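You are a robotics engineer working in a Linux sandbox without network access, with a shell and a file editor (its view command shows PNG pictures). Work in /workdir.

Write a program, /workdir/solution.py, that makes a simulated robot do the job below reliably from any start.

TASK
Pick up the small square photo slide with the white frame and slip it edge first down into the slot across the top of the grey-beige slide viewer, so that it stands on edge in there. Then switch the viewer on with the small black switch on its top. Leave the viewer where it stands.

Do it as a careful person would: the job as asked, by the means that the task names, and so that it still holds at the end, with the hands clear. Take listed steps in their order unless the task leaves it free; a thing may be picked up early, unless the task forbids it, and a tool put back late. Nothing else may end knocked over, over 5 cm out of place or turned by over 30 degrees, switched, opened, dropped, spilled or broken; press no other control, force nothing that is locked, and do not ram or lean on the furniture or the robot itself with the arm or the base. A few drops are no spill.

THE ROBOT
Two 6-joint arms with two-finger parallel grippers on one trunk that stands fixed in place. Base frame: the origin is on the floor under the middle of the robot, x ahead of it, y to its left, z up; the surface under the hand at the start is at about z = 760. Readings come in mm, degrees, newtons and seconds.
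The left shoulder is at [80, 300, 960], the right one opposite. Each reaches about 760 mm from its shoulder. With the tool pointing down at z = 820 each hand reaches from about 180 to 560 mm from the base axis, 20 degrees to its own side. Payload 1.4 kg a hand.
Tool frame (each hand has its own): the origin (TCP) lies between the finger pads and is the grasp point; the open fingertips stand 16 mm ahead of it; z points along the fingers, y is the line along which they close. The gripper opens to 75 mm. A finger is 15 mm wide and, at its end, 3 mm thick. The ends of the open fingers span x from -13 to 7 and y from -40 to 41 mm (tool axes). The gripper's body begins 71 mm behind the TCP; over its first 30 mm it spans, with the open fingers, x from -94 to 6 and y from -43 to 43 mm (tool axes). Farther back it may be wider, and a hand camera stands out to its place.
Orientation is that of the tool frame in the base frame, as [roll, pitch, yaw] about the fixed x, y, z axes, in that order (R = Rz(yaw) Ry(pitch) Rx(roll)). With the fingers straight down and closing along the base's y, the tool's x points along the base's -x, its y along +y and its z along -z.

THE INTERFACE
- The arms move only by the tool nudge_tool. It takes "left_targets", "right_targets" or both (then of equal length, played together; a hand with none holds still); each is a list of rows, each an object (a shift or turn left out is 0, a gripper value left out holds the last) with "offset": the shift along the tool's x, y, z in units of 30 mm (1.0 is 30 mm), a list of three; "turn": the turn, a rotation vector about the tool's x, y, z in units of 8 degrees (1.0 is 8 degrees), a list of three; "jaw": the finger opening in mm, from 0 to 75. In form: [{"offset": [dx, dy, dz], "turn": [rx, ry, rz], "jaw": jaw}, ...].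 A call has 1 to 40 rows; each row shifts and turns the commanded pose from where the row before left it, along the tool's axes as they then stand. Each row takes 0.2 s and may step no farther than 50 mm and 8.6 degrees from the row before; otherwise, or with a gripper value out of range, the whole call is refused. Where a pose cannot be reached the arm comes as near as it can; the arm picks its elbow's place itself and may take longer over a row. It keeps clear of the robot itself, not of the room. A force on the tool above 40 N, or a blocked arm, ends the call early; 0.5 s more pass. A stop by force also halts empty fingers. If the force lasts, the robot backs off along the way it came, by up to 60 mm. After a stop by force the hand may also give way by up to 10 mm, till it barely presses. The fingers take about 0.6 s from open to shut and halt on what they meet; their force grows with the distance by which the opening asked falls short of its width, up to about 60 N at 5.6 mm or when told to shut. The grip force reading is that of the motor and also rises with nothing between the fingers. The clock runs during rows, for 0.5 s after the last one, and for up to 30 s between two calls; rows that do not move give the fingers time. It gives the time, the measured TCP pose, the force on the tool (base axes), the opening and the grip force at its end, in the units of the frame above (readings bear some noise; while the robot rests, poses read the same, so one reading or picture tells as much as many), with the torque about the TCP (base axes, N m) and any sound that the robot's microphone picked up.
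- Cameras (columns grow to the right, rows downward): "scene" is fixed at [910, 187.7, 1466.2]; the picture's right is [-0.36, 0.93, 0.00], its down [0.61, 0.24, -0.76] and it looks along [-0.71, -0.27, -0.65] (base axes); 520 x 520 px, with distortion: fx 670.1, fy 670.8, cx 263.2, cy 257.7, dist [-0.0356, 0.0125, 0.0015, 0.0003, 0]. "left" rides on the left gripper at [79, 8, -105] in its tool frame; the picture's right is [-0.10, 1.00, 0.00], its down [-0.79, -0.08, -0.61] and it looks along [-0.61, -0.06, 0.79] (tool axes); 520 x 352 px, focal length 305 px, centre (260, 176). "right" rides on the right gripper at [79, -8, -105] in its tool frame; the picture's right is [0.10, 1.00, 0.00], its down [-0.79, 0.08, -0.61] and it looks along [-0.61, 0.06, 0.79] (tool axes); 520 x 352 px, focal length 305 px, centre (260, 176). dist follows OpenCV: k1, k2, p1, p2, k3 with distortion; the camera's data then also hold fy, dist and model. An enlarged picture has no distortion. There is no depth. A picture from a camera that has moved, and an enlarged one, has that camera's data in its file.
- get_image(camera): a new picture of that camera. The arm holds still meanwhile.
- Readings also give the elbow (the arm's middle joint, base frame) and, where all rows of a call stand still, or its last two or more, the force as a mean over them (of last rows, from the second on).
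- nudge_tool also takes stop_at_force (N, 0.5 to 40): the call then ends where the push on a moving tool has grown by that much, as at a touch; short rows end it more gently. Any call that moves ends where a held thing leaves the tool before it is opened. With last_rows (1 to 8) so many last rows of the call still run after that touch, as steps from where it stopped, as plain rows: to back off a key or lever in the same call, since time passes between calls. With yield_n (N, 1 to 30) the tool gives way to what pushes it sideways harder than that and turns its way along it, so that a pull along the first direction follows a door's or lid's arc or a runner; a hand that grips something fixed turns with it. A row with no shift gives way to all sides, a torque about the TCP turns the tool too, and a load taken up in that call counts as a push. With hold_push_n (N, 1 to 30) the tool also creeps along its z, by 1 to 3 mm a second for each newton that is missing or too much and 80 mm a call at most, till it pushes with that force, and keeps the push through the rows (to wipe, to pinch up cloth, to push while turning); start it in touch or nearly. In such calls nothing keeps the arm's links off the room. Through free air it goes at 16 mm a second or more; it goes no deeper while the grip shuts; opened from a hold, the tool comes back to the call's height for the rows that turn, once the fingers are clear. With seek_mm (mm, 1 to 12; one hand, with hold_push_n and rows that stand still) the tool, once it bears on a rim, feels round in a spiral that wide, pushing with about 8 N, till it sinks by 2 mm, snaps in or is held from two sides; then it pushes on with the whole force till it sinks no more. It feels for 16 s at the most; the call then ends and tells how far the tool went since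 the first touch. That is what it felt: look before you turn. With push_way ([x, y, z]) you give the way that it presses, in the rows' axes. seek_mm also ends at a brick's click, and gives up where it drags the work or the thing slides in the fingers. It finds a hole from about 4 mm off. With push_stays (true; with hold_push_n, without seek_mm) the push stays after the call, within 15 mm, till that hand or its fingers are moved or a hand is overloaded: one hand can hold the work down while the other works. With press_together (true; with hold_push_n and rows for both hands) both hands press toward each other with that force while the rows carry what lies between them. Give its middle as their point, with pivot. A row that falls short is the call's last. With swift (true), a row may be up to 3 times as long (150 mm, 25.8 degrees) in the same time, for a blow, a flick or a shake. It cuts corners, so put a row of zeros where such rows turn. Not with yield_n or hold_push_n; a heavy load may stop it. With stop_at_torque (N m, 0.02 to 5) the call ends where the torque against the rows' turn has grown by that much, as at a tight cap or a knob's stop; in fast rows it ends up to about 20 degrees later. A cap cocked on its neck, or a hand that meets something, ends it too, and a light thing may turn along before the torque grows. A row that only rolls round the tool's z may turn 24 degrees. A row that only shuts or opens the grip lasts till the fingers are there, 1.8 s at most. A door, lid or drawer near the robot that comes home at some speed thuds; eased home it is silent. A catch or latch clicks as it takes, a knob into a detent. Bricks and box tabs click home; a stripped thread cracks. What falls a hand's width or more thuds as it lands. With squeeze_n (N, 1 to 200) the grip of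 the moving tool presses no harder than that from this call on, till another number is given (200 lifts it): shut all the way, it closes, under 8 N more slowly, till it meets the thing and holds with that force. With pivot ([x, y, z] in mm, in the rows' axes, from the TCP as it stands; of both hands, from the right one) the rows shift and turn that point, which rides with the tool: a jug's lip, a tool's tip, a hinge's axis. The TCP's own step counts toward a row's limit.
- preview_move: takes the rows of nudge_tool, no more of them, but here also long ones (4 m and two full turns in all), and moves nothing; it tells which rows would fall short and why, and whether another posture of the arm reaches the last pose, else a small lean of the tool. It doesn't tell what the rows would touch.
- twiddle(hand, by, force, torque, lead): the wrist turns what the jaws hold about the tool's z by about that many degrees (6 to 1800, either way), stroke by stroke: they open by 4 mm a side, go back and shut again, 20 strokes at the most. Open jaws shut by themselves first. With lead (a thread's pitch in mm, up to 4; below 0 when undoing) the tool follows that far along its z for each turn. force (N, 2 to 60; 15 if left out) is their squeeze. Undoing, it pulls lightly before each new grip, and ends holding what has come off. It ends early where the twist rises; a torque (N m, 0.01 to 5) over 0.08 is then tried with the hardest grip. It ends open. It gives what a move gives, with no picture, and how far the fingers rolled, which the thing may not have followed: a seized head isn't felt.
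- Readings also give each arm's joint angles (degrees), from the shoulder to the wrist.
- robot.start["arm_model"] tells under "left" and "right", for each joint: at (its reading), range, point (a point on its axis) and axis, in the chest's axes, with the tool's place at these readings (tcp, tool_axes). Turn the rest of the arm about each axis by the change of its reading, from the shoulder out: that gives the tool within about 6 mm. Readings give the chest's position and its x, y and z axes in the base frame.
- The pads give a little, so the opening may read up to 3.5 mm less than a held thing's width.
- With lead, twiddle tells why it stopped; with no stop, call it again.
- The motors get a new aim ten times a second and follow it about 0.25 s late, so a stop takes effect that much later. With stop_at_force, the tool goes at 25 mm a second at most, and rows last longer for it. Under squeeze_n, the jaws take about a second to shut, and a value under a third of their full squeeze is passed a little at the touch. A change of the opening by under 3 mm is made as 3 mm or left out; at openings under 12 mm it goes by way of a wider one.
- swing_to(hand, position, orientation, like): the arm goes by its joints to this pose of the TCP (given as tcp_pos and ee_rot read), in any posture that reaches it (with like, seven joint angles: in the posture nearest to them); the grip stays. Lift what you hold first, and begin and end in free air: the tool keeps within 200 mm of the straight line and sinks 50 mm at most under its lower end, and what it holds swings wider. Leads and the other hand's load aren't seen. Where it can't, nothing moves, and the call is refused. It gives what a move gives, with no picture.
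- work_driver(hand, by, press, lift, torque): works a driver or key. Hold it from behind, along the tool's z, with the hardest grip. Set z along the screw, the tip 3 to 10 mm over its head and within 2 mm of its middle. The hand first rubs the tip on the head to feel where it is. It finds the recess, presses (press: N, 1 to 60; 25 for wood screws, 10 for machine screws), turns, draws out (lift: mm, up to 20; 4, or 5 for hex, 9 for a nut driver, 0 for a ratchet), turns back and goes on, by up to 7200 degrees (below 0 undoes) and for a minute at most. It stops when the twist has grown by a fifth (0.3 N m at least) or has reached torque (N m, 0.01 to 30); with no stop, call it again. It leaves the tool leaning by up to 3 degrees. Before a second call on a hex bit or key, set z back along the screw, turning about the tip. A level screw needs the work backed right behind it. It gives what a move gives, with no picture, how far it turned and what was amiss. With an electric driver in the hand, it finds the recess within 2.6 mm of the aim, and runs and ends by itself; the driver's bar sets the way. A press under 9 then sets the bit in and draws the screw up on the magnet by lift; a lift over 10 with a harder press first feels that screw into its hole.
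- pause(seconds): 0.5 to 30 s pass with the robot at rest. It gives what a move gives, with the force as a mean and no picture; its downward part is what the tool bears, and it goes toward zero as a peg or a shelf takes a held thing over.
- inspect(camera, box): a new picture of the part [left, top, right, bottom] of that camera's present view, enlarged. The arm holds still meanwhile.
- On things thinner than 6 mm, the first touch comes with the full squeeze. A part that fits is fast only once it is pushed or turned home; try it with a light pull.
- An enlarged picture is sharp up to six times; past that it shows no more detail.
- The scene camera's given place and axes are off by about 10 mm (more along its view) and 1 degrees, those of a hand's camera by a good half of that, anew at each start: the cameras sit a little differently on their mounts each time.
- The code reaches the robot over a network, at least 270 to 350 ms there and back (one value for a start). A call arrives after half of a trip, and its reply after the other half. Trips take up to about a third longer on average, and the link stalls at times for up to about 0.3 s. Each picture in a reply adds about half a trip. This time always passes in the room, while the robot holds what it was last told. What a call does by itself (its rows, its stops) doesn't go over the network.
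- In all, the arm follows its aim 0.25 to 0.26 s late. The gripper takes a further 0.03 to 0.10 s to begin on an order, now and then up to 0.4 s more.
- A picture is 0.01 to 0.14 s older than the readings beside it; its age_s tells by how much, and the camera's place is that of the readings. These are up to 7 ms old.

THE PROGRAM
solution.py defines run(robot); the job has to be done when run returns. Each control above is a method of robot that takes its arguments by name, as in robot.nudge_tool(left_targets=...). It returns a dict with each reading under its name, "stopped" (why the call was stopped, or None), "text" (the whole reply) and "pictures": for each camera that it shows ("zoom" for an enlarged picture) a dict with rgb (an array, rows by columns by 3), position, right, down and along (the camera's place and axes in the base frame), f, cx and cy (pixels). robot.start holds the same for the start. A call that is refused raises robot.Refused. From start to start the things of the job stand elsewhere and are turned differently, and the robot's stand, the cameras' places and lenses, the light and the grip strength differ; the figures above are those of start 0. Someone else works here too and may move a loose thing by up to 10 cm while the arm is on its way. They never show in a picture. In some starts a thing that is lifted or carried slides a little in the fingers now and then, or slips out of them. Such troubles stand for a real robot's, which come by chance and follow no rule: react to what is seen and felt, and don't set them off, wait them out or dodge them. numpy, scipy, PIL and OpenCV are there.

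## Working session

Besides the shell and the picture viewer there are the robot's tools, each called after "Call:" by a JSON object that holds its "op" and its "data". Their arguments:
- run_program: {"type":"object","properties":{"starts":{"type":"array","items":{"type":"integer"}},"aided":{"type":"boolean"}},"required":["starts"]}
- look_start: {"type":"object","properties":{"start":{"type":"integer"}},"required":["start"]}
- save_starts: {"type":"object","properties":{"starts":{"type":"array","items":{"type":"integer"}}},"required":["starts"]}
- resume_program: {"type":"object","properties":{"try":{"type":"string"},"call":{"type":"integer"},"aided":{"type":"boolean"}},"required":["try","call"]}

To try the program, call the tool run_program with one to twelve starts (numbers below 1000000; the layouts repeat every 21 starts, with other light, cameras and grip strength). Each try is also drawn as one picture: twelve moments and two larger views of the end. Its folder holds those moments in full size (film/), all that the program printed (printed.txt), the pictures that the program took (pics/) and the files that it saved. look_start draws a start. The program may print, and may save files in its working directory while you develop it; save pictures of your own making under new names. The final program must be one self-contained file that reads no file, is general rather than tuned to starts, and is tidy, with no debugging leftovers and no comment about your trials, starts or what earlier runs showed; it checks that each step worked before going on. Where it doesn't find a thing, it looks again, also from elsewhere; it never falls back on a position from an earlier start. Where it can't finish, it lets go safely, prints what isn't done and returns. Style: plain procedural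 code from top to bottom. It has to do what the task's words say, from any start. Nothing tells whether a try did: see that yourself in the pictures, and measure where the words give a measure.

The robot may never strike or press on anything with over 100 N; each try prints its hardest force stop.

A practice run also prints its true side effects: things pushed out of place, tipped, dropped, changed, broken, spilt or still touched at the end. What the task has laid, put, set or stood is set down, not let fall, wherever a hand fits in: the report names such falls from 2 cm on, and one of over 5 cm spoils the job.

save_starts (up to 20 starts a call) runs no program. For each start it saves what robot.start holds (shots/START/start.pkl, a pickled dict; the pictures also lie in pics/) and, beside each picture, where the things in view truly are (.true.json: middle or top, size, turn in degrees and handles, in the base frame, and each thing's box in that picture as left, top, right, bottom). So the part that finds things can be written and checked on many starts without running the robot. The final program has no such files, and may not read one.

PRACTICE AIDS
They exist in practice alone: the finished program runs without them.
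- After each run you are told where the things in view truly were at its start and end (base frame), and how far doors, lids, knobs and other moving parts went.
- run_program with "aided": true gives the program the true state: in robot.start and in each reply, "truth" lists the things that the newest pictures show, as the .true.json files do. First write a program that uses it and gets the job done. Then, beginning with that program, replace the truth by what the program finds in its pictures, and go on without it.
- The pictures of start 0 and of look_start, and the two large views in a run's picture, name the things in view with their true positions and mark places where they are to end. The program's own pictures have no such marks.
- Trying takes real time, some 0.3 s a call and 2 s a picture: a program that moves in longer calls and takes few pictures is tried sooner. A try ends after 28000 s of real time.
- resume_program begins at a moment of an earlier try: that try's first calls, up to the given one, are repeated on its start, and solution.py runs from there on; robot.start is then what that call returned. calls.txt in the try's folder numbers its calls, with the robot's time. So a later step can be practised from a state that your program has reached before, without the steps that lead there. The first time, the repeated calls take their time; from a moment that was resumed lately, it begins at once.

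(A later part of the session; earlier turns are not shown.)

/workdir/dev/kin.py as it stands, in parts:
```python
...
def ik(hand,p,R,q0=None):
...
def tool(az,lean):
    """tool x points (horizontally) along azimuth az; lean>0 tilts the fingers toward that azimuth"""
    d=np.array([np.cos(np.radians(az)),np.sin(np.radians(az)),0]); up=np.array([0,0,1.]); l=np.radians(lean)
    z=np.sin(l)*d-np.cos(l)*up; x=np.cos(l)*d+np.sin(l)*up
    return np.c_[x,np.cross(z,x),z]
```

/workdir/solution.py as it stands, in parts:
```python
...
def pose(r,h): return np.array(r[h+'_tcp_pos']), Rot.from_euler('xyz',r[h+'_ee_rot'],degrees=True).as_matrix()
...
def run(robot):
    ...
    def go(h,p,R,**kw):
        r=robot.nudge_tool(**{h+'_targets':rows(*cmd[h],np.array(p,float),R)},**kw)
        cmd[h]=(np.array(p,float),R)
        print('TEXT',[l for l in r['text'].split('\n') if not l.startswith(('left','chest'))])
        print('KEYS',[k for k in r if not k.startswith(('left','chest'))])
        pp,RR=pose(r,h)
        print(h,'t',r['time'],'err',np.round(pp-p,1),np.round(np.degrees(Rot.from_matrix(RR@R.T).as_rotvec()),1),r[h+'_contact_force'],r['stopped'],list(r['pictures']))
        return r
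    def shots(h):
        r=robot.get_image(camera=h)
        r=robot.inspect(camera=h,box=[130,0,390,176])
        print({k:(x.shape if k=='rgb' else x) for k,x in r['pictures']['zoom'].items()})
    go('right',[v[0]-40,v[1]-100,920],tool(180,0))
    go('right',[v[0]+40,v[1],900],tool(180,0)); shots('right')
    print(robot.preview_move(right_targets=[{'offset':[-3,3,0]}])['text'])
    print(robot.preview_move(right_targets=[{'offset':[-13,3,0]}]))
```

```bash
cd /workdir; cat runs/005_start1/printed.txt | cut -c1-1200
```

```text
TEXT ['time: 2.4', 'right_tcp_pos: [452.9, -81.8, 921.7]', 'right_ee_rot: [179.5, 0.8, -179.9]', 'right_contact_force: [-10.3, -6.3, -2.7]', 'right_moment: [-0.01, -0.08, 0.09]', 'right_grip_width: 75.0', 'right_grip_force: 0.1', 'right_joint angles: [26.5, 55.6, 0.0, 35.9, 87.6, 89.9, 26.4]', 'right_elbow: [273.0, -193.9, 1108.9]', "right joints allow a turn about the tool's z of: [90.0, 0.0]"]
KEYS ['stopped', 'text', 'time', 'right_tcp_pos', 'right_ee_rot', 'right_contact_force', 'right_moment', 'right_grip_width', 'right_grip_force', 'right_joint angles', 'right_elbow', "right joints allow a turn about the tool's z of", 'truth', 'pictures']
right t 2.4 err [-0.1 -1.8  1.7] [ 0.5 -0.8  0.1] [-10.3, -6.3, -2.7] None []
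TEXT ['time: 3.5', 'right_tcp_pos: [453.3, -81.7, 922.1]', 'right_ee_rot: [179.4, 0.9, -179.9]', 'right_contact_force: [-6.7, -3.5, -2.0]', 'right_moment: [-0.01, -0.05, 0.06]', 'right_grip_width: 75.0', 'right_grip_force: 0.2', 'right_joint angles: [26.5, 55.6, 0.0, 35.8, 87.5, 89.9, 26.4]', 'right_elbow: [273.0, -193.9, 1108.9]', 'right hand out of reach, approached as far as the arm can: row 1 (row 1: joint 4 at its end (1 is at the shoulder); short by 27.0 mm and 0.0 degrees)', "right joints allow a turn about the tool's z of: [90.0, -10.0]"]
KEYS ['stopped', 'text', 'time', 'right_tcp_pos', 'right_ee_rot', 'right_contact_force', 'right_moment', 'right_grip_width', 'right_grip_force', 'right_joint angles', 'right_elbow', 'right hand out of reach, approached as far as the arm can', "right joints allow a turn about the tool's z of", 'truth', 'pictures']
right t 3.5 err [ -79.7 -101.7   22.1] [ 0.6 -0.9  0.1] [-6.7, -3.5, -2.0] None []
{'position': array([ 372.5,  -90.2, 1024.9]), 'right': array([-0.1004,  0.9949,  0.0092]), 'down': array([0.777 , 0.0726, 0.6253]), 'along': array([ 0.6215,  0.0699, -0.7804]), 'f': 610.3, 'cx': 260.0, 'cy': 352.0, 'age_s': 0.039, 'rgb': (352, 520, 3)}
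right hand would fall short: row 1 (row 1: joint 4 at its end (1 is at the shoulder); short by 126.0 mm and 0.0 degrees; no clear posture reaches the last pose from here; it does with the tool turned by [21.0, -21.0, 0.0] degrees about the base axes)
{'stopped': None, 'text': 'right hand would fall short: row 1 (row 1: joint 4 at its end (1 is at the shoulder); short by 399.0 mm and 0.0 degrees; no clear posture reaches the last pose from here)', 'right hand would fall short': 'row 1 (row 1: joint 4 at its end (1 is at the shoulder); short by 399.0 mm and 0.0 degrees; no clear posture reaches the last pose from here)', 'truth': [{'name': 'photo slide', 'centre': [462.0, -241.0, 761.0], 'size': [50.0, 50.0, 3.0], 'yaw': -22.0, 'tilt': 0, 'foot_top_z': [760.0, 763.0]}, {'name': 'slide viewer slot', 'top': [471.0, 20.0, 782.0], 'size': [56.0, 7.0], 'yaw': 90.0}, {'name': 'slide viewer switch', 'centre': [519.0, 45.0, 849.0], 'handles': [[510.0, 45.0, 853.0]], 'moves': 'turns', 'axis': [0.0, -1.0, 0.0], 'pivot': [518.0, 45.0, 845.0], 'now': -0.0, 'shut_open': [0.0, 24.0]}, {'name': 'slide viewer', 'centre': [493.0, 20.0, 802.0], 'size': [100.0, 112.0, 85.0], 'yaw': 90.0, 'tilt': 0, 'foot_top_z': [760.0, 845.0]}, {'name': 'battery tester button', 'centre': [670.0, 330.0, 784.0], 'handles': [[670.0, 330.0, 786.0]], 'moves': 'slides', 'axis': [0.0, 0.0, -1.0], 'now': -0.0, 'shut_open': [0.0, 2.0]}, {'name': 'rechargeable battery', 'ce
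```

```bash
cd /workdir/dev && cat > t2.py <<'EOF'
from kin import *
np.set_printoptions(precision=0,suppress=True,linewidth=200)
v=np.array([443,20,0])
for p,az,lean in [([-20,-60,900],180,-15),([-20,0,880],180,-10),([-60,0,870],180,0),([-70,0,870],180,-25),([-80,0,850],180,-55),([-20,-20,880],110,35),([-20,-20,880],120,20),([-22,-110,860],270,-35),([-22,-110,860],270,-55),([-22,-110,850],270,-15),([20,0,880],110,30)]:
    for h in ['right']:
        q,e=ik(h,v+p,tool(az,lean)); print(h,p,az,lean,q,round(e,1))
EOF
python3 t2.py
```

```text
right [-20, -60, 900] 180 -15 [36. 37.  0. 73. 58. 99. 35.] 0.0
right [-20, 0, 880] 180 -10 [40. 54.  0. 48. 71. 96. 40.] 0.0
right [-60, 0, 870] 180 0 [41. 54.  0. 50. 75. 90. 41.] 0.0
right [-70, 0, 870] 180 -25 [ 49.  33.   0.  87.  43. 108.  46.] 0.0
right [-80, 0, 850] 180 -55 [ 59.  25.   0. 117.   1. 135.  44.] 0.0
right [-20, -20, 880] 110 35 [23. 44.  0. 79. 54. 55. 94.] 0.0
right [-20, -20, 880] 120 20 [28. 48.  0. 65. 68. 70. 87.] 0.0
right [-22, -110, 860] 270 -35 [ 23.  27.   0. 100.  37.  58. -63.] 0.0
right [-22, -110, 860] 270 -55 [ 15.  26.   0. 110.  23.  38. -64.] 0.0
right [-22, -110, 850] 270 -15 [ 30.  34.   0.  88.  49.  77. -59.] 0.0
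right [20, 0, 880] 110 30 [25. 55.  0. 57. 65. 60. 96.] 0.0
```

```bash
cd /workdir; python3 - <<'EOF'
s=open('solution.py').read()
i=s.index("        print('TEXT'")
j=s.index("        pp,RR=pose(r,h)")
s=s[:i]+s[j:]
i=s.index("    def shots(h)")
s=s[:i]
s+="""    def shots(h):
        robot.inspect(camera=h,box=[0,0,520,352])
        for b in ([0,0,260,176],[260,0,520,176],[130,0,390,176],[130,88,390,264]):
            r=robot.inspect(camera=h,box=b)
    v[2]=0
    go('right',v+[-20,-100,900],tool(180,-15))
    go('right',v+[-20,0,885],tool(180,-10)); shots('right')
    go('right',v+[-20,0,890],tool(140,0))
    go('right',v+[-20,-20,885],tool(110,35)); shots('right')
    go('right',v+[-40,0,890],tool(140,0))
    go('right',v+[-70,0,880],tool(180,-25)); shots('right')
    go('right',v+[-80,0,850],tool(180,-55)); shots('right')
    go('right',v+[-70,0,890],tool(180,-25))
    go('right',v+[-22,-110,890],tool(200,-25))
    go('right',v+[-22,-110,850],tool(270,-15)); shots('right')
    go('right',v+[-22,-90,820],tool(270,-50)); shots('right')
    robot.get_image(camera='scene')
"""
open('solution.py','w').write(s)
EOF
```

```text
(no output)
```

Call:
{"op": "run_program", "data": {"starts": [2], "aided": true}}

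```text
start 2: the program ran to its end; ended at 37 s after 42 calls; force stops 0; side effects: none; picture: runs/006_start2/film.png
truly, at the start (base frame, mm): photo slide middle [340.0, 4.0, 761.0], turned 9.0 degrees; slide viewer slot top [421.0, 20.0, 782.0], turned 90.0 degrees; slide viewer switch middle [469.0, 45.0, 849.0], turned to -0.0 degrees (shut 0.0, open 24.0); battery tester button middle [620.0, 330.0, 784.0], slid to -0.0 (shut 0.0, open 2.0); rechargeable battery middle [630.0, 270.0, 767.0], turned 90.0 degrees; rechargeable battery middle [630.0, 230.0, 767.0], turned -105.0 degrees; battery tester middle [640.0, 350.0, 773.0], turned -90.0 degrees; slide viewer middle [443.0, 20.0, 802.0], turned 90.0 degrees; counting money jar middle [705.0, -370.0, 830.0], turned -90.0 degrees; coin middle [585.0, -532.0, 761.0], turned -30.0 degrees; lever nutcracker middle [650.0, 630.0, 794.0], turned -90.0 degrees
truly, at the end (base frame, mm): photo slide middle [340.0, 4.0, 761.0], turned 9.0 degrees; slide viewer slot top [421.0, 20.0, 782.0], turned 90.0 degrees; slide viewer switch middle [469.0, 45.0, 849.0], turned to -0.0 degrees (shut 0.0, open 24.0); slide viewer middle [443.0, 20.0, 802.0], turned 90.0 degrees; battery tester button middle [620.0, 330.0, 784.0], slid to -0.0 (shut 0.0, open 2.0); rechargeable battery middle [630.0, 270.0, 767.0], turned 90.0 degrees; rechargeable battery middle [630.0, 230.0, 767.0], turned -105.0 degrees; battery tester middle [640.0, 350.0, 773.0], turned -90.0 degrees; lever nutcracker middle [650.0, 630.0, 794.0], turned -90.0 degrees; nutcracker lever middle [650.0, 663.0, 928.0], turned to -0.0 degrees (shut 0.0, open 61.0)
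truly, parts that move: slide viewer switch turns from 0 (shut) to 24 (open) degrees: -0 at the start, -0 to -0 on the way, -0 at the end; battery tester button slides from 0 (shut) to 2 (open) mm: -0 at the start, -0 to -0 on the way, -0 at the end; lighter trigger slides from 0 (shut) to 4 (open) mm: -0 at the start, -0 to -0 on the way, -0 at the end; nutcracker lever turns from 0 (shut) to 61 (open) degrees: -0 at the start, -0 to -0 on the way, -0 at the end
right t 2.3 err [-0.6 -0.4  3.5] [ 0.5 -0.2  0.3] [-6.4, -4.3, -1.8] None []
right t 4.0 err [0.  1.2 5.3] [ 0.1 -0.5  0.3] [-9.1, -9.4, -2.6] None []
right t 8.6 err [-1.7  1.4 -3.3] [-0.4 -0.   0.7] [-1.0, 1.8, -0.1] None []
right t 10.6 err [-1.   0.3 -6.1] [-0.6  0.5  0.5] [7.2, 2.6, -0.7] None []
right t 15.0 err [-0.5  0.5  3.7] [ 0.4  0.  -0.6] [-8.8, -6.5, -1.9] None []
right t 17.0 err [ 0.5  1.1 -4.2] [-0.2  0.6 -0.5] [6.3, 8.3, -0.5] None []
right t 21.1 err [-0.4  1.3 -3.5] [-0.1  0.7 -0.2] [2.6, 5.5, -0.4] None []
right t 25.0 err [-2.1 -1.1  1.7] [ 0.2 -0.3  0.4] [-3.5, -4.4, -1.9] None []
right t 26.9 err [-1.8  0.  -3.4] [-0.3  0.4 -0.5] [4.6, 3.5, -0.5] None []
right t 29.5 err [-0.4 -0.6  2. ] [ 0.1 -0.5 -0.1] [-2.0, -1.3, 0.0] None []
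right t 33.7 err [0.7 0.6 0.2] [-0.3 -0.3  0. ] [2.4, 0.9, 0.2] None []
```

```bash
cd /workdir; cat runs/006_start2/printed.txt | cut -c1-300; ls runs/006_start2/pics/*.png | tr '\n' ' '
```

```text
right t 2.3 err [-0.6 -0.4  3.5] [ 0.5 -0.2  0.3] [-6.4, -4.3, -1.8] None []
right t 4.0 err [0.  1.2 5.3] [ 0.1 -0.5  0.3] [-9.1, -9.4, -2.6] None []
right t 8.6 err [-1.7  1.4 -3.3] [-0.4 -0.   0.7] [-1.0, 1.8, -0.1] None []
right t 10.6 err [-1.   0.3 -6.1] [-0.6  0.5  0.5] [7.2, 2.6, -0.7] None []
right t 15.0 err [-0.5  0.5  3.7] [ 0.4  0.  -0.6] [-8.8, -6.5, -1.9] None []
right t 17.0 err [ 0.5  1.1 -4.2] [-0.2  0.6 -0.5] [6.3, 8.3, -0.5] None []
right t 21.1 err [-0.4  1.3 -3.5] [-0.1  0.7 -0.2] [2.6, 5.5, -0.4] None []
right t 25.0 err [-2.1 -1.1  1.7] [ 0.2 -0.3  0.4] [-3.5, -4.4, -1.9] None []
right t 26.9 err [-1.8  0.  -3.4] [-0.3  0.4 -0.5] [4.6, 3.5, -0.5] None []
right t 29.5 err [-0.4 -0.6  2. ] [ 0.1 -0.5 -0.1] [-2.0, -1.3, 0.0] None []
right t 33.7 err [0.7 0.6 0.2] [-0.3 -0.3  0. ] [2.4, 0.9, 0.2] None []
runs/006_start2/pics/000_left.png runs/006_start2/pics/000_right.png runs/006_start2/pics/000_scene.png runs/006_start2/pics/003_zoom.png runs/006_start2/pics/004_zoom.png runs/006_start2/pics/005_zoom.png runs/006_start2/pics/007_zoom.png runs/006_start2/pics/008_zoom.png runs/006_start2/pics/012_zoom.png runs/006_start2/pics/013_zoom.png runs/006_start2/pics/014_zoom.png runs/006_start2/pics/015_zoom.png runs/006_start2/pics/016_zoom.png runs/006_start2/pics/020_zoom.png runs/006_start2/pics/021_zoom.png runs/006_start2/pics/022_zoom.png runs/006_start2/pics/023_zoom.png runs/006_start2/pics/024_zoom.png runs/006_start2/pics/026_zoom.png runs/006_start2/pics/027_zoom.png runs/006_start2/pics/028_zoom.png runs/006_start2/pics/030_zoom.png runs/006_start2/pics/031_zoom.png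 runs/006_start2/pics/036_zoom.png runs/006_start2/pics/037_zoom.png runs/006_start2/pics/038_zoom.png runs/006_start2/pics/039_zoom.png runs/006_start2/pics/040_zoom.png runs/006_start2/pics/042_zoom.png runs/006_start2/pics/043_zoom.png runs/006_start2/pics/044_zoom.png runs/006_start2/pics/046_zoom.png runs/006_start2/pics/047_zoom.png runs/006_start2/pics/048_scene.png 
```

```bash
cd /workdir; cat > dev/sheet.py <<'EOF'
import sys
from PIL import Image, ImageDraw
def sheet(files,out,cols=3,scale=1.0):
    ims=[Image.open(f).convert('RGB') for f in files]
    w=int(max(i.width for i in ims)*scale); h=int(max(i.height for i in ims)*scale)
    W=Image.new('RGB',(w*cols,h*((len(ims)+cols-1)//cols)))
    for k,(f,i) in enumerate(zip(files,ims)):
        i=i.resize((int(i.width*scale),int(i.height*scale)),Image.LANCZOS)
        ImageDraw.Draw(i).text((3,3),'/'.join(f.split('/')[-3::2]),fill=(255,0,255))
        W.paste(i,((k%cols)*w,(k//cols)*h))
    W.save(out)
if __name__=='__main__':
    sheet(sys.argv[4:],sys.argv[1],int(sys.argv[2]),float(sys.argv[3]))
EOF
P=runs/006_start2/pics; python3 dev/sheet.py pics/a.png 3 1 $P/003_zoom.png $P/012_zoom.png $P/020_zoom.png $P/026_zoom.png $P/036_zoom.png $P/042_zoom.png $P/008_zoom.png $P/016_zoom.png $P/024_zoom.png
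```

```text
(no output)
```

View /workdir/pics/a.png

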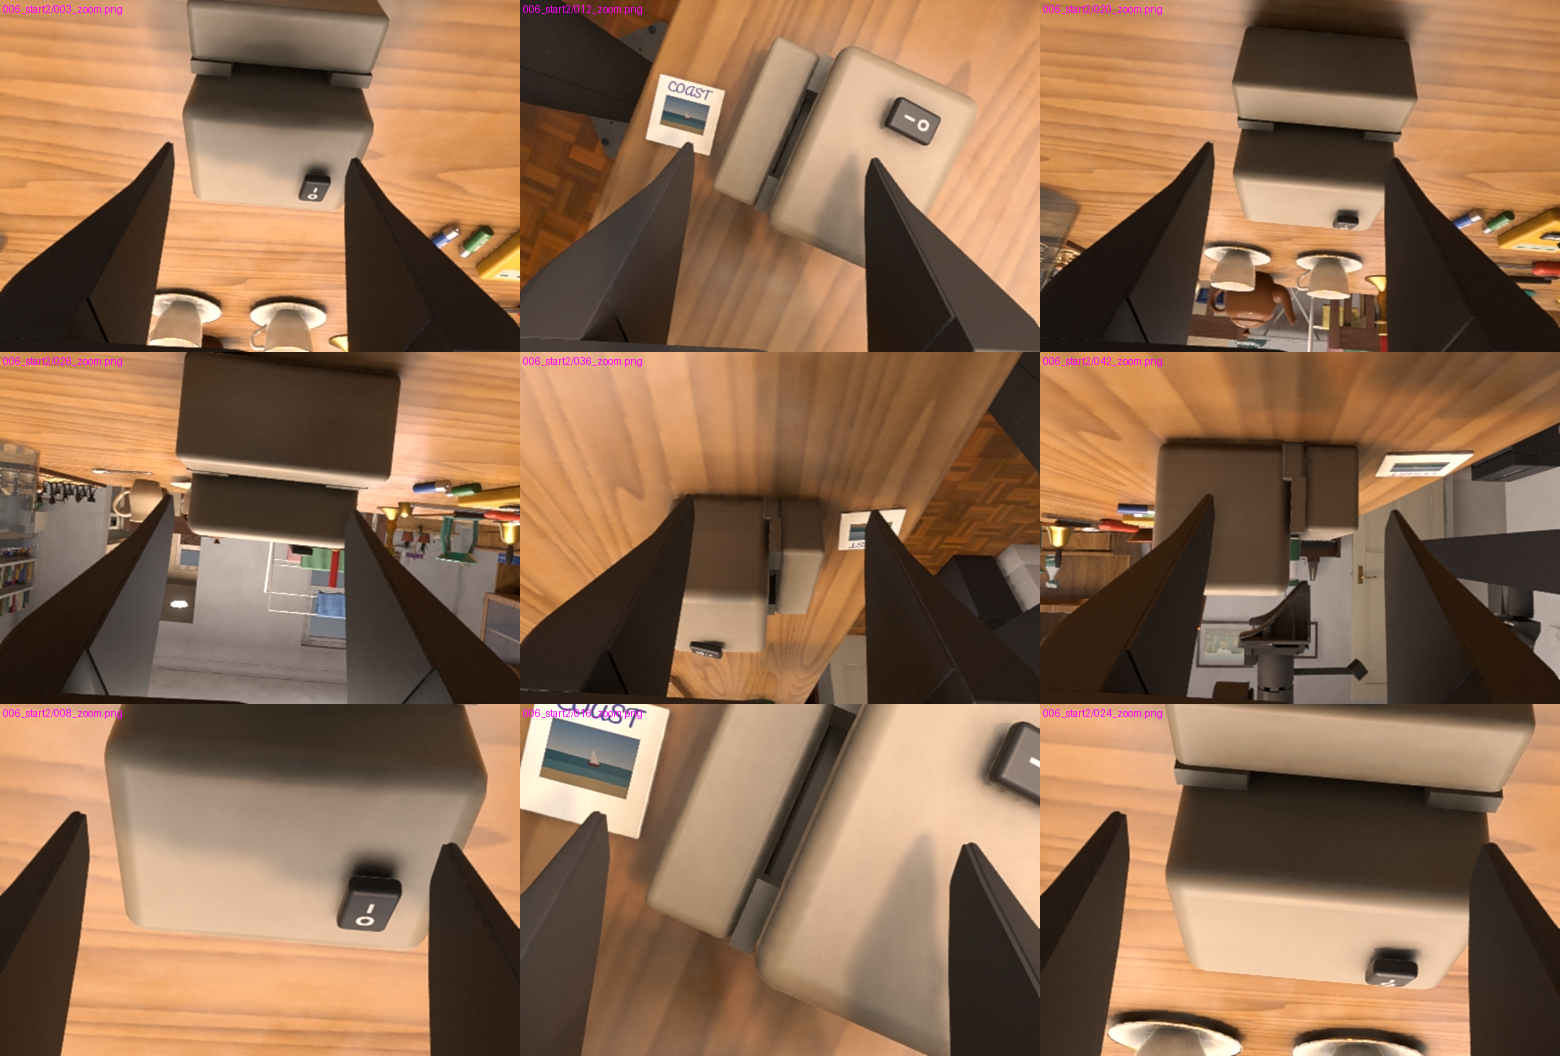

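```bash
cd /workdir; P=runs/006_start2/pics; python3 dev/sheet.py pics/a.png 2 1.8 $P/046_zoom.png $P/047_zoom.png $P/039_zoom.png $P/040_zoom.png $P/015_zoom.png $P/007_zoom.png
```

```text
(no output)
```

View /workdir/pics/a.png

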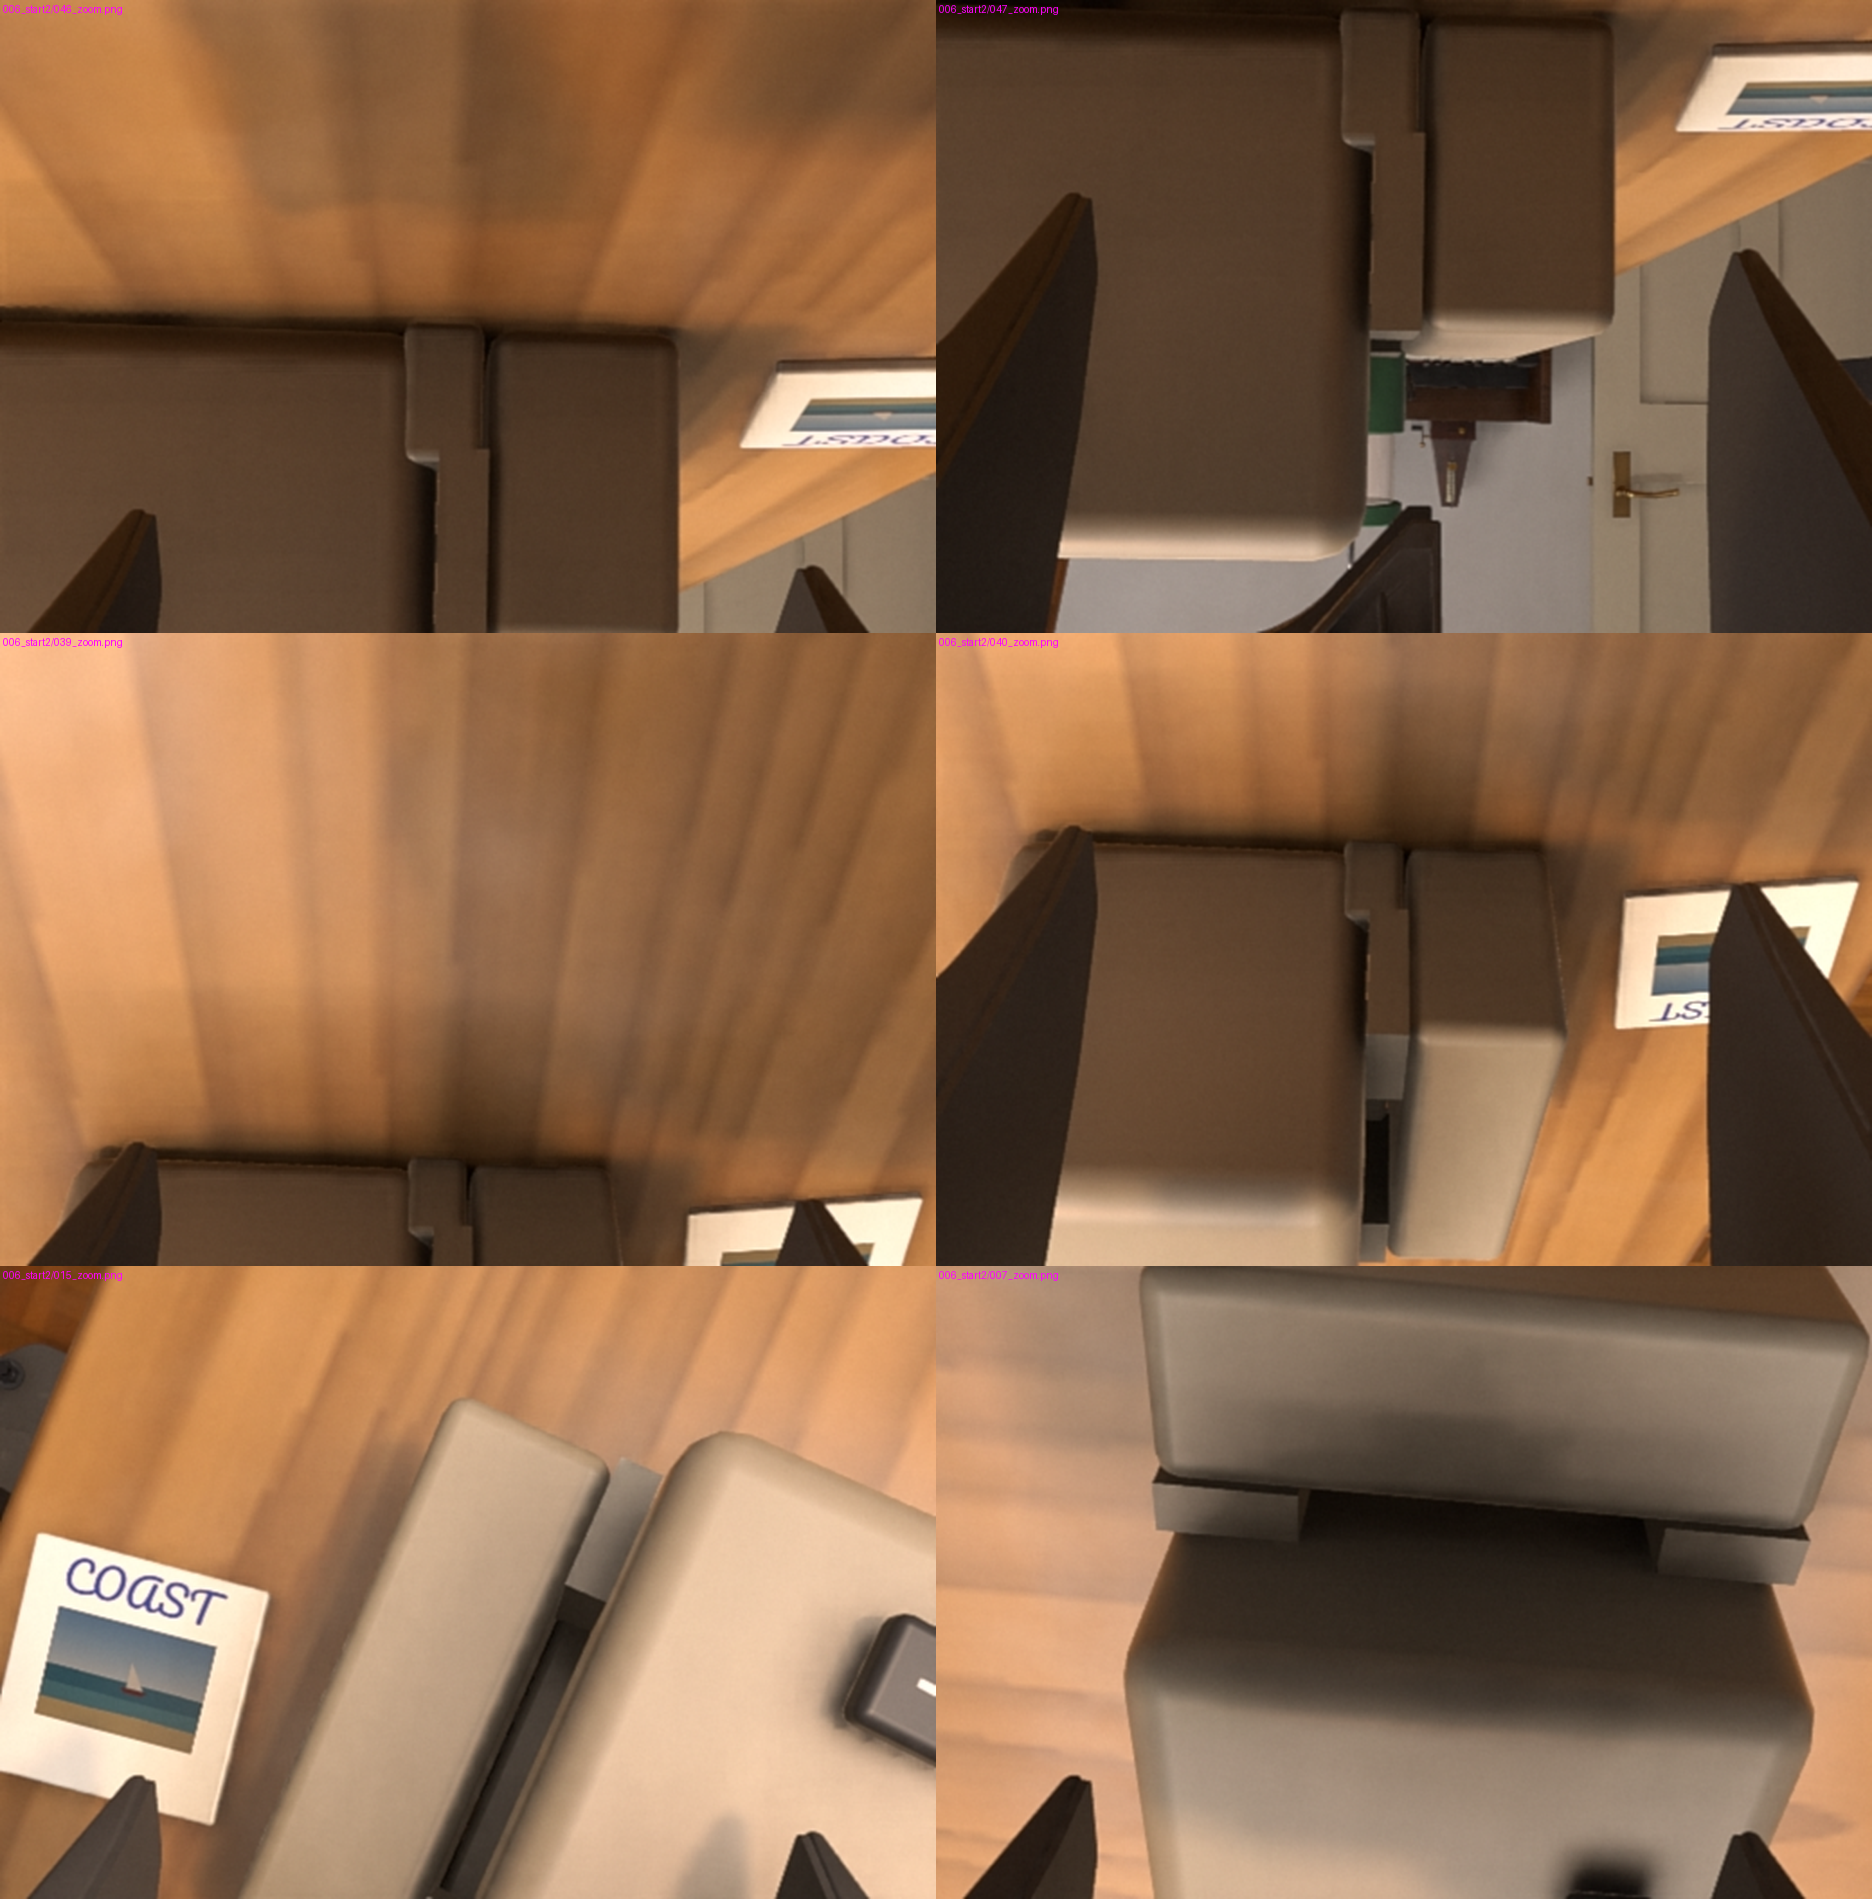

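```bash
cd /workdir; cat > dev/base0.py <<'EOF'
import numpy as np, cv2, json, pickle
from scipy.spatial.transform import Rotation as Rot

def tool(az,lean):
    d=np.array([np.cos(np.radians(az)),np.sin(np.radians(az)),0]); up=np.array([0,0,1.]); l=np.radians(lean)
    z=np.sin(l)*d-np.cos(l)*up; x=np.cos(l)*d+np.sin(l)*up
    return np.c_[x,np.cross(z,x),z]
def pose(r,h): return np.array(r[h+'_tcp_pos']), Rot.from_euler('xyz',r[h+'_ee_rot'],degrees=True).as_matrix()
def rows(p0,R0,p1,R1,step=30,ang=8):
    rv=Rot.from_matrix(R0.T@R1).as_rotvec()
    n=int(max(1,np.ceil(np.linalg.norm(p1-p0)/step),np.ceil(np.degrees(np.linalg.norm(rv))/ang)))
    out=[]
    for i in range(n):
        R=R0@Rot.from_rotvec(rv*i/n).as_matrix()
        out.append({'offset':list(R.T@(p1-p0)/n/30),'turn':list(np.degrees(rv)/n/8)})
    return out
cmd={}; LOG=[]; G={}
def init(robot):
    G['robot']=robot
    for h in ['left','right']: cmd[h]=pose(robot.start,h)
def go(h,p,R,step=30,jaw=None,**kw):
    rr=rows(*cmd[h],np.array(p,float),R,step)
    if jaw is not None: rr[0]['jaw']=jaw
    r=G['robot'].nudge_tool(**{h+'_targets':rr},**kw)
    cmd[h]=(np.array(p,float),R)
    pp,RR=pose(r,h)
    LOG.append(('go',h,cmd[h],{k:v for k,v in r.items() if k not in('pictures','truth')}))
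    extra=[k for k in r if 'reach' in k or 'sound' in k]
    print(h,'t',r['time'],'err',np.round(pp-p,1),np.round(np.degrees(Rot.from_matrix(RR@R.T).as_rotvec()),1),r[h+'_contact_force'],r[h+'_grip_width'],r[h+'_grip_force'],r['stopped'],[(k,r[k]) for k in extra])
    G['last']=r
    return r
def zoom(h,box,tag=''):
    r=G['robot'].inspect(camera=h,box=[float(b) for b in box])
    LOG.append(('pic',h,tag,r['pictures']['zoom'],{k:v for k,v in G.get('last',{}).items() if k not in('pictures','truth')},r.get('truth')))
    return r['pictures']['zoom']
def save(): pickle.dump(LOG,open('log.pkl','wb'))
EOF
cat > dev/e1.py <<'EOF'
def run(robot):
    init(robot)
    go('right',[330,-60,900],tool(180,0))
    go('left',[330,200,930],tool(135,-20))
    go('left',[335,30,910],tool(90,-52))
    zoom('left',[0,0,520,352]); zoom('left',[173,100,346,217]); zoom('left',[130,100,390,276])
    go('right',[330,-60,900],tool(180,0),jaw=0)
    go('right',[330,-60,900],tool(180,0))
    zoom('left',[173,100,346,217]); zoom('right',[0,0,520,352]); zoom('right',[216,120,303,179])
    go('right',[330,-60,900],tool(180,0),jaw=50)
    zoom('right',[0,0,520,352]); zoom('right',[160,120,247,179]); zoom('right',[280,130,367,189])
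    go('right',[330,-60,900],tool(130,0))
    zoom('left',[173,100,346,217])
    go('left',[330,200,930],tool(135,-20))
    p=np.array([400,0,880.]); R=tool(180,-55)
    go('right',[330,-60,900],tool(180,0))
    go('right',p,R)
    for ax in range(3):
        for d in [2,4,6,8,10,14,10,8,6,4,2,0,-2,-4,-6,-8,-12,0]:
            q=p.copy(); q[ax]+=d
            go('right',q,R)
    save()
EOF
cat dev/base0.py dev/e1.py > solution.py
```

```text
(no output)
```

Call:
{"op": "run_program", "data": {"starts": [7]}}

```text
start 7: the program ran to its end; ended at 81 s after 74 calls; force stops 0; side effects: none; picture: runs/007_start7/film.png
truly, at the start (base frame, mm): photo slide middle [525.0, -153.0, 761.0], turned -54.0 degrees; slide viewer slot top [521.0, 20.0, 782.0], turned 90.0 degrees; slide viewer switch middle [569.0, 45.0, 849.0], turned to -0.0 degrees (shut 0.0, open 24.0); slide viewer middle [543.0, 20.0, 802.0], turned 90.0 degrees; battery tester button middle [720.0, 330.0, 784.0], slid to -0.0 (shut 0.0, open 2.0); rechargeable battery middle [730.0, 270.0, 767.0], turned 90.0 degrees; rechargeable battery middle [730.0, 230.0, 767.0], turned -105.0 degrees; battery tester middle [740.0, 350.0, 773.0], turned -90.0 degrees; coin middle [685.0, -532.0, 761.0], turned -30.0 degrees
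truly, at the end (base frame, mm): photo slide middle [525.0, -153.0, 761.0], turned -54.0 degrees; slide viewer slot top [521.0, 20.0, 782.0], turned 90.0 degrees; slide viewer switch middle [569.0, 45.0, 849.0], turned to -0.0 degrees (shut 0.0, open 24.0); slide viewer middle [543.0, 20.0, 802.0], turned 90.0 degrees; rechargeable battery middle [730.0, 230.0, 767.0], turned -105.0 degrees; battery tester button middle [720.0, 330.0, 784.0], slid to -0.0 (shut 0.0, open 2.0); rechargeable battery middle [730.0, 270.0, 767.0], turned 90.0 degrees
truly, parts that move: slide viewer switch turns from 0 (shut) to 24 (open) degrees: -0 at the start, -0 to -0 on the way, -0 at the end; battery tester button slides from 0 (shut) to 2 (open) mm: -0 at the start, -0 to -0 on the way, -0 at the end
 0.2 -0.2  0.2] [0.8, 0.8, 1.1] 49.8 0.0 None []
right t 51.8 err [ 0.9  1.1 -1.4] [-0.1 -0.1  0.1] [0.8, 2.7, 0.2] 49.8 0.1 None []
right t 52.8 err [-0.6  0.7 -3.7] [-0.5  0.1  0.1] [3.3, 4.1, -0.3] 49.8 0.1 None []
right t 53.8 err [-0.8  0.7 -4.8] [-0.6  0.2  0.2] [2.4, 5.7, -1.7] 49.8 0.1 None []
right t 54.8 err [-1.1  0.5 -4.1] [-0.6  0.1  0.1] [0.7, 3.8, -1.1] 49.8 0.1 None []
right t 55.8 err [ 0.1  0.1 -4.6] [-0.7  0.1  0. ] [1.4, 3.9, -0.2] 49.8 0.1 None []
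right t 56.9 err [ 0.1 -0.1 -4.2] [-0.7  0.1  0. ] [2.6, 4.9, -1.3] 49.8 0.1 None []
right t 57.9 err [-0.2  0.  -4.1] [-0.8  0.1 -0. ] [1.1, 4.8, -1.5] 49.8 0.1 None []
right t 59.0 err [-0.1  0.3 -4.1] [-0.8  0.1 -0. ] [1.9, 3.3, -1.0] 49.8 0.1 None []
right t 60.0 err [ 0.2  0.7 -4. ] [-0.7  0.1  0. ] [1.5, 3.8, -0.1] 49.8 0.1 None []
right t 61.0 err [-0.7  0.  -3.6] [-0.6  0.1 -0. ] [2.6, 5.9, -1.2] 49.8 0.1 None []
right t 62.0 err [ 0.9 -2.7  2.5] [ 0.2 -0.4  0.1] [-1.6, -4.6, 0.0] 49.8 0.0 None []
right t 63.0 err [ 0.2 -3.1 -0.1] [ 0.  -0.2  0.2] [-1.2, -3.3, -0.1] 49.8 0.0 None []
right t 64.1 err [-0.1 -3.2 -1.7] [-0.2 -0.   0.2] [-0.5, -2.5, -1.6] 49.8 0.1 None []
right t 65.1 err [ 0.4 -3.1 -2.7] [-0.2 -0.   0.2] [-1.0, -1.7, -1.0] 49.8 0.1 None []
right t 66.1 err [ 0.6 -2.3 -3.8] [-0.3 -0.   0.2] [0.0, -2.6, -1.3] 49.8 0.1 None []
right t 67.1 err [-0.3 -3.1 -6.2] [-0.6  0.3  0.2] [-0.6, -4.9, -1.6] 49.8 0.0 None []
right t 68.2 err [ 0.2 -2.6 -8.4] [-0.8  0.4  0.2] [0.7, -0.5, -2.0] 49.8 0.1 None []
right t 69.2 err [ 0.4 -2.1 -4.3] [-0.6  0.3  0.3] [-0.4, -1.1, -0.4] 49.8 0.0 None []
right t 70.2 err [ 0.8 -1.4 -2. ] [-0.5  0.2  0.2] [-1.2, -1.9, 0.9] 49.8 0.0 None []
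right t 71.3 err [ 0.7 -0.7  0.3] [-0.2 -0.   0.3] [-0.1, -1.2, 1.0] 49.8 0.1 None []
right t 72.3 err [1.7 0.2 2.9] [ 0.  -0.2  0.2] [0.3, -0.5, 2.1] 49.8 0.1 None []
right t 73.3 err [2.7 1.3 4.6] [ 0.3 -0.4  0.3] [0.7, 0.5, 1.9] 49.8 0.0 None []
right t 74.3 err [2.  0.1 5. ] [ 0.3 -0.4  0.2] [-0.2, -0.3, 2.2] 49.8 0.0 None []
right t 75.4 err [2.4 0.6 4.3] [ 0.2 -0.3  0.2] [1.3, 1.6, 1.9] 49.8 0.0 None []
right t 76.4 err [1.7 0.4 4.4] [ 0.2 -0.3  0.2] [1.0, -0.1, 1.6] 49.8 0.2 None []
right t 77.5 err [2.1 0.4 4.6] [ 0.2 -0.4  0.2] [0.4, 0.9, 1.6] 49.8 0.0 None []
right t 78.5 err [2.4 0.5 4.7] [ 0.3 -0.4  0.2] [0.5, 0.1, 2.6] 49.8 0.0 None []
right t 79.5 err [1.3 0.2 5.2] [ 0.2 -0.3  0.2] [0.9, 0.4, 2.4] 49.8 0.0 None []
right t 80.5 err [-2.3 -3.6 -9.1] [-1.1  0.7  0.3] [2.1, 1.1, -3.7] 49.8 0.0 None []
```

```bash
cd /workdir; R=$(ls -d runs/* | tail -1); cat $R/printed.txt | cut -c1-200; python3 dev/sheet.py pics/a.png 3 1.2 $R/pics/*zoom.png
```

```text
right t 2.6 err [-1.6 -0.7  0.8] [ 0.3 -0.2  0.1] [-5.3, -6.0, -1.3] 75.0 0.0 None []
left t 4.8 err [ 0.5  1.9 -0.5] [0.4 0.2 0.3] [4.0, 0.0, 2.6] 75.0 0.1 None []
left t 7.0 err [-2.2  3.8  0.6] [0.6 0.2 0.7] [-1.2, 0.4, 0.1] 75.0 0.1 None []
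right t 10.1 err [-1.7 -0.8  0.5] [ 0.  -0.1  0.1] [-1.9, -1.3, -0.6] 0.0 45.3 None []
right t 11.1 err [-1.7 -0.7  0.5] [ 0.  -0.1  0.1] [-1.6, -1.3, -0.3] 0.0 45.1 None []
right t 14.0 err [-1.1 -0.6  0.5] [ 0.  -0.2  0.1] [-2.5, -2.8, 0.2] 49.8 0.1 None []
right t 17.6 err [-0.5  1.1 -2.4] [-0.3  0.2  0.7] [3.6, 3.7, 0.8] 49.8 0.0 None []
left t 20.3 err [-0.9 -0.7 -4.1] [-0.2  0.5 -0.7] [-3.0, -0.4, -3.0] 75.0 0.0 None []
right t 22.5 err [ 0.2 -1.8  1.6] [ 0.2 -0.3 -0.7] [-3.7, -3.8, -1.3] 49.8 0.0 None []
right t 24.8 err [2.7 2.5 7. ] [ 1.4 -0.2 -0.3] [1.0, 0.6, 3.0] 49.8 0.1 None []
right t 25.8 err [1.1 1.4 4.2] [ 0.6 -0.3  0.1] [0.7, 0.1, 1.0] 49.8 0.1 None []
right t 26.9 err [-0.3  0.6  3.6] [ 0.3 -0.3  0.1] [-1.1, -0.1, 1.4] 49.8 0.0 None []
right t 27.9 err [-1.8 -0.6  0.7] [-0.1 -0.1  0.1] [-1.1, -2.2, 1.3] 49.8 0.0 None []
right t 28.9 err [-3.1 -0.4  0.2] [-0.2 -0.1  0.2] [-2.8, -1.7, 1.5] 49.8 0.0 None []
right t 29.9 err [-3.1 -1.8  0.2] [-0.3 -0.1  0. ] [-2.1, -2.7, -0.1] 49.8 0.0 None []
right t 30.9 err [-3.9 -2.  -0.3] [-0.5 -0.1  0. ] [-4.4, -5.3, 1.0] 49.8 0.0 None []
right t 32.0 err [-0.6 -1.   0.2] [-0.3 -0.1  0.2] [1.0, 1.4, 0.4] 49.8 0.0 None []
right t 33.0 err [0.9 0.3 0.2] [-0.2 -0.1  0.2] [1.5, 1.1, -0.3] 49.8 0.1 None []
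right t 34.2 err [ 1.7  0.5 -0.4] [-0.1 -0.1  0.2] [2.5, 2.1, 0.3] 49.8 0.0 None []
right t 35.2 err [ 1.2  1.  -2.1] [-0.2  0.1  0.4] [2.1, 2.3, -1.5] 49.8 0.0 None []
right t 36.2 err [ 1.7  0.8 -3.1] [-0.3  0.2  0.3] [3.3, 2.0, -0.4] 49.8 0.2 None []
right t 37.3 err [ 2.3  0.5 -3.6] [-0.3  0.2  0.4] [2.0, 3.0, -0.3] 49.8 0.1 None []
right t 38.3 err [ 2.5  1.4 -3.4] [-0.2  0.1  0.3] [4.2, 3.9, -1.3] 49.8 0.1 None []
right t 39.4 err [ 2.7  1.4 -2.5] [-0.1  0.1  0.3] [3.0, 3.2, -0.7] 49.8 0.0 None []
right t 40.4 err [ 2.   1.2 -3.3] [-0.2  0.1  0.4] [2.6, 3.2, -1.6] 49.8 0.0 None []
right t 41.5 err [ 2.9  1.3 -3.6] [-0.2  0.1  0.4] [2.6, 2.7, -1.0] 49.8 0.0 None []
right t 42.5 err [ 2.4  0.8 -3.9] [-0.2  0.1  0.4] [3.2, 3.0, -0.4] 49.8 0.1 None []
right t 43.5 err [-2.2 -1.6 -0.8] [-0.3 -0.1  0.2] [-3.9, -4.7, 0.3] 49.8 0.1 None []
right t 44.5 err [-1.2 -1.8  0.2] [-0.2 -0.3  0.2] [-2.0, -3.1, -0.1] 49.8 0.1 None []
right t 45.6 err [ 0.  -0.9  1.3] [ 0.  -0.4  0.3] [-2.4, -2.9, 0.2] 49.8 0.0 None []
right t 46.6 err [ 0.6 -1.1  0.8] [ 0.  -0.4  0.3] [-2.5, -3.7, 0.0] 49.8 0.0 None []
right t 47.7 err [ 1.  -1.4  1. ] [ 0.1 -0.3  0.4] [-3.1, -6.4, 0.7] 49.8 0.0 None []
right t 48.7 err [ 1.6 -2.1  0.8] [ 0.1 -0.3  0.2] [-0.7, -4.3, 0.6] 49.8 0.1 None []
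right t 49.7 err [ 0.8 -2.   1.1] [ 0.2 -0.2  0.2] [-4.2, -7.9, 1.1] 49.8 0.1 None []
right t 50.7 err [1.5 1.4 1.1] [ 0.2 -0.2  0.2] [0.8, 0.8, 1.1] 49.8 0.0 None []
right t 51.8 err [ 0.9  1.1 -1.4] [-0.1 -0.1  0.1] [0.8, 2.7, 0.2] 49.8 0.1 None []
right t 52.8 err [-0.6  0.7 -3.7] [-0.5  0.1  0.1] [3.3, 4.1, -0.3] 49.8 0.1 None []
right t 53.8 err [-0.8  0.7 -4.8] [-0.6  0.2  0.2] [2.4, 5.7, -1.7] 49.8 0.1 None []
right t 54.8 err [-1.1  0.5 -4.1] [-0.6  0.1  0.1] [0.7, 3.8, -1.1] 49.8 0.1 None []
right t 55.8 err [ 0.1  0.1 -4.6] [-0.7  0.1  0. ] [1.4, 3.9, -0.2] 49.8 0.1 None []
right t 56.9 err [ 0.1 -0.1 -4.2] [-0.7  0.1  0. ] [2.6, 4.9, -1.3] 49.8 0.1 None []
right t 57.9 err [-0.2  0.  -4.1] [-0.8  0.1 -0. ] [1.1, 4.8, -1.5] 49.8 0.1 None []
right t 59.0 err [-0.1  0.3 -4.1] [-0.8  0.1 -0. ] [1.9, 3.3, -1.0] 49.8 0.1 None []
right t 60.0 err [ 0.2  0.7 -4. ] [-0.7  0.1  0. ] [1.5, 3.8, -0.1] 49.8 0.1 None []
right t 61.0 err [-0.7  0.  -3.6] [-0.6  0.1 -0. ] [2.6, 5.9, -1.2] 49.8 0.1 None []
right t 62.0 err [ 0.9 -2.7  2.5] [ 0.2 -0.4  0.1] [-1.6, -4.6, 0.0] 49.8 0.0 None []
right t 63.0 err [ 0.2 -3.1 -0.1] [ 0.  -0.2  0.2] [-1.2, -3.3, -0.1] 49.8 0.0 None []
right t 64.1 err [-0.1 -3.2 -1.7] [-0.2 -0.   0.2] [-0.5, -2.5, -1.6] 49.8 0.1 None []
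right t 65.1 err [ 0.4 -3.1 -2.7] [-0.2 -0.   0.2] [-1.0, -1.7, -1.0] 49.8 0.1 None []
right t 66.1 err [ 0.6 -2.3 -3.8] [-0.3 -0.   0.2] [0.0, -2.6, -1.3] 49.8 0.1 None []
right t 67.1 err [-0.3 -3.1 -6.2] [-0.6  0.3  0.2] [-0.6, -4.9, -1.6] 49.8 0.0 None []
right t 68.2 err [ 0.2 -2.6 -8.4] [-0.8  0.4  0.2] [0.7, -0.5, -2.0] 49.8 0.1 None []
right t 69.2 err [ 0.4 -2.1 -4.3] [-0.6  0.3  0.3] [-0.4, -1.1, -0.4] 49.8 0.0 None []
right t 70.2 err [ 0.8 -1.4 -2. ] [-0.5  0.2  0.2] [-1.2, -1.9, 0.9] 49.8 0.0 None []
right t 71.3 err [ 0.7 -0.7  0.3] [-0.2 -0.   0.3] [-0.1, -1.2, 1.0] 49.8 0.1 None []
right t 72.3 err [1.7 0.2 2.9] [ 0.  -0.2  0.2] [0.3, -0.5, 2.1] 49.8 0.1 None []
right t 73.3 err [2.7 1.3 4.6] [ 0.3 -0.4  0.3] [0.7, 0.5, 1.9] 49.8 0.0 None []
right t 74.3 err [2.  0.1 5. ] [ 0.3 -0.4  0.2] [-0.2, -0.3, 2.2] 49.8 0.0 None []
right t 75.4 err [2.4 0.6 4.3] [ 0.2 -0.3  0.2] [1.3, 1.6, 1.9] 49.8 0.0 None []
right t 76.4 err [1.7 0.4 4.4] [ 0.2 -0.3  0.2] [1.0, -0.1, 1.6] 49.8 0.2 None []
right t 77.5 err [2.1 0.4 4.6] [ 0.2 -0.4  0.2] [0.4, 0.9, 1.6] 49.8 0.0 None []
right t 78.5 err [2.4 0.5 4.7] [ 0.3 -0.4  0.2] [0.5, 0.1, 2.6] 49.8 0.0 None []
right t 79.5 err [1.3 0.2 5.2] [ 0.2 -0.3  0.2] [0.9, 0.4, 2.4] 49.8 0.0 None []
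right t 80.5 err [-2.3 -3.6 -9.1] [-1.1  0.7  0.3] [2.1, 1.1, -3.7] 49.8 0.0 None []
```

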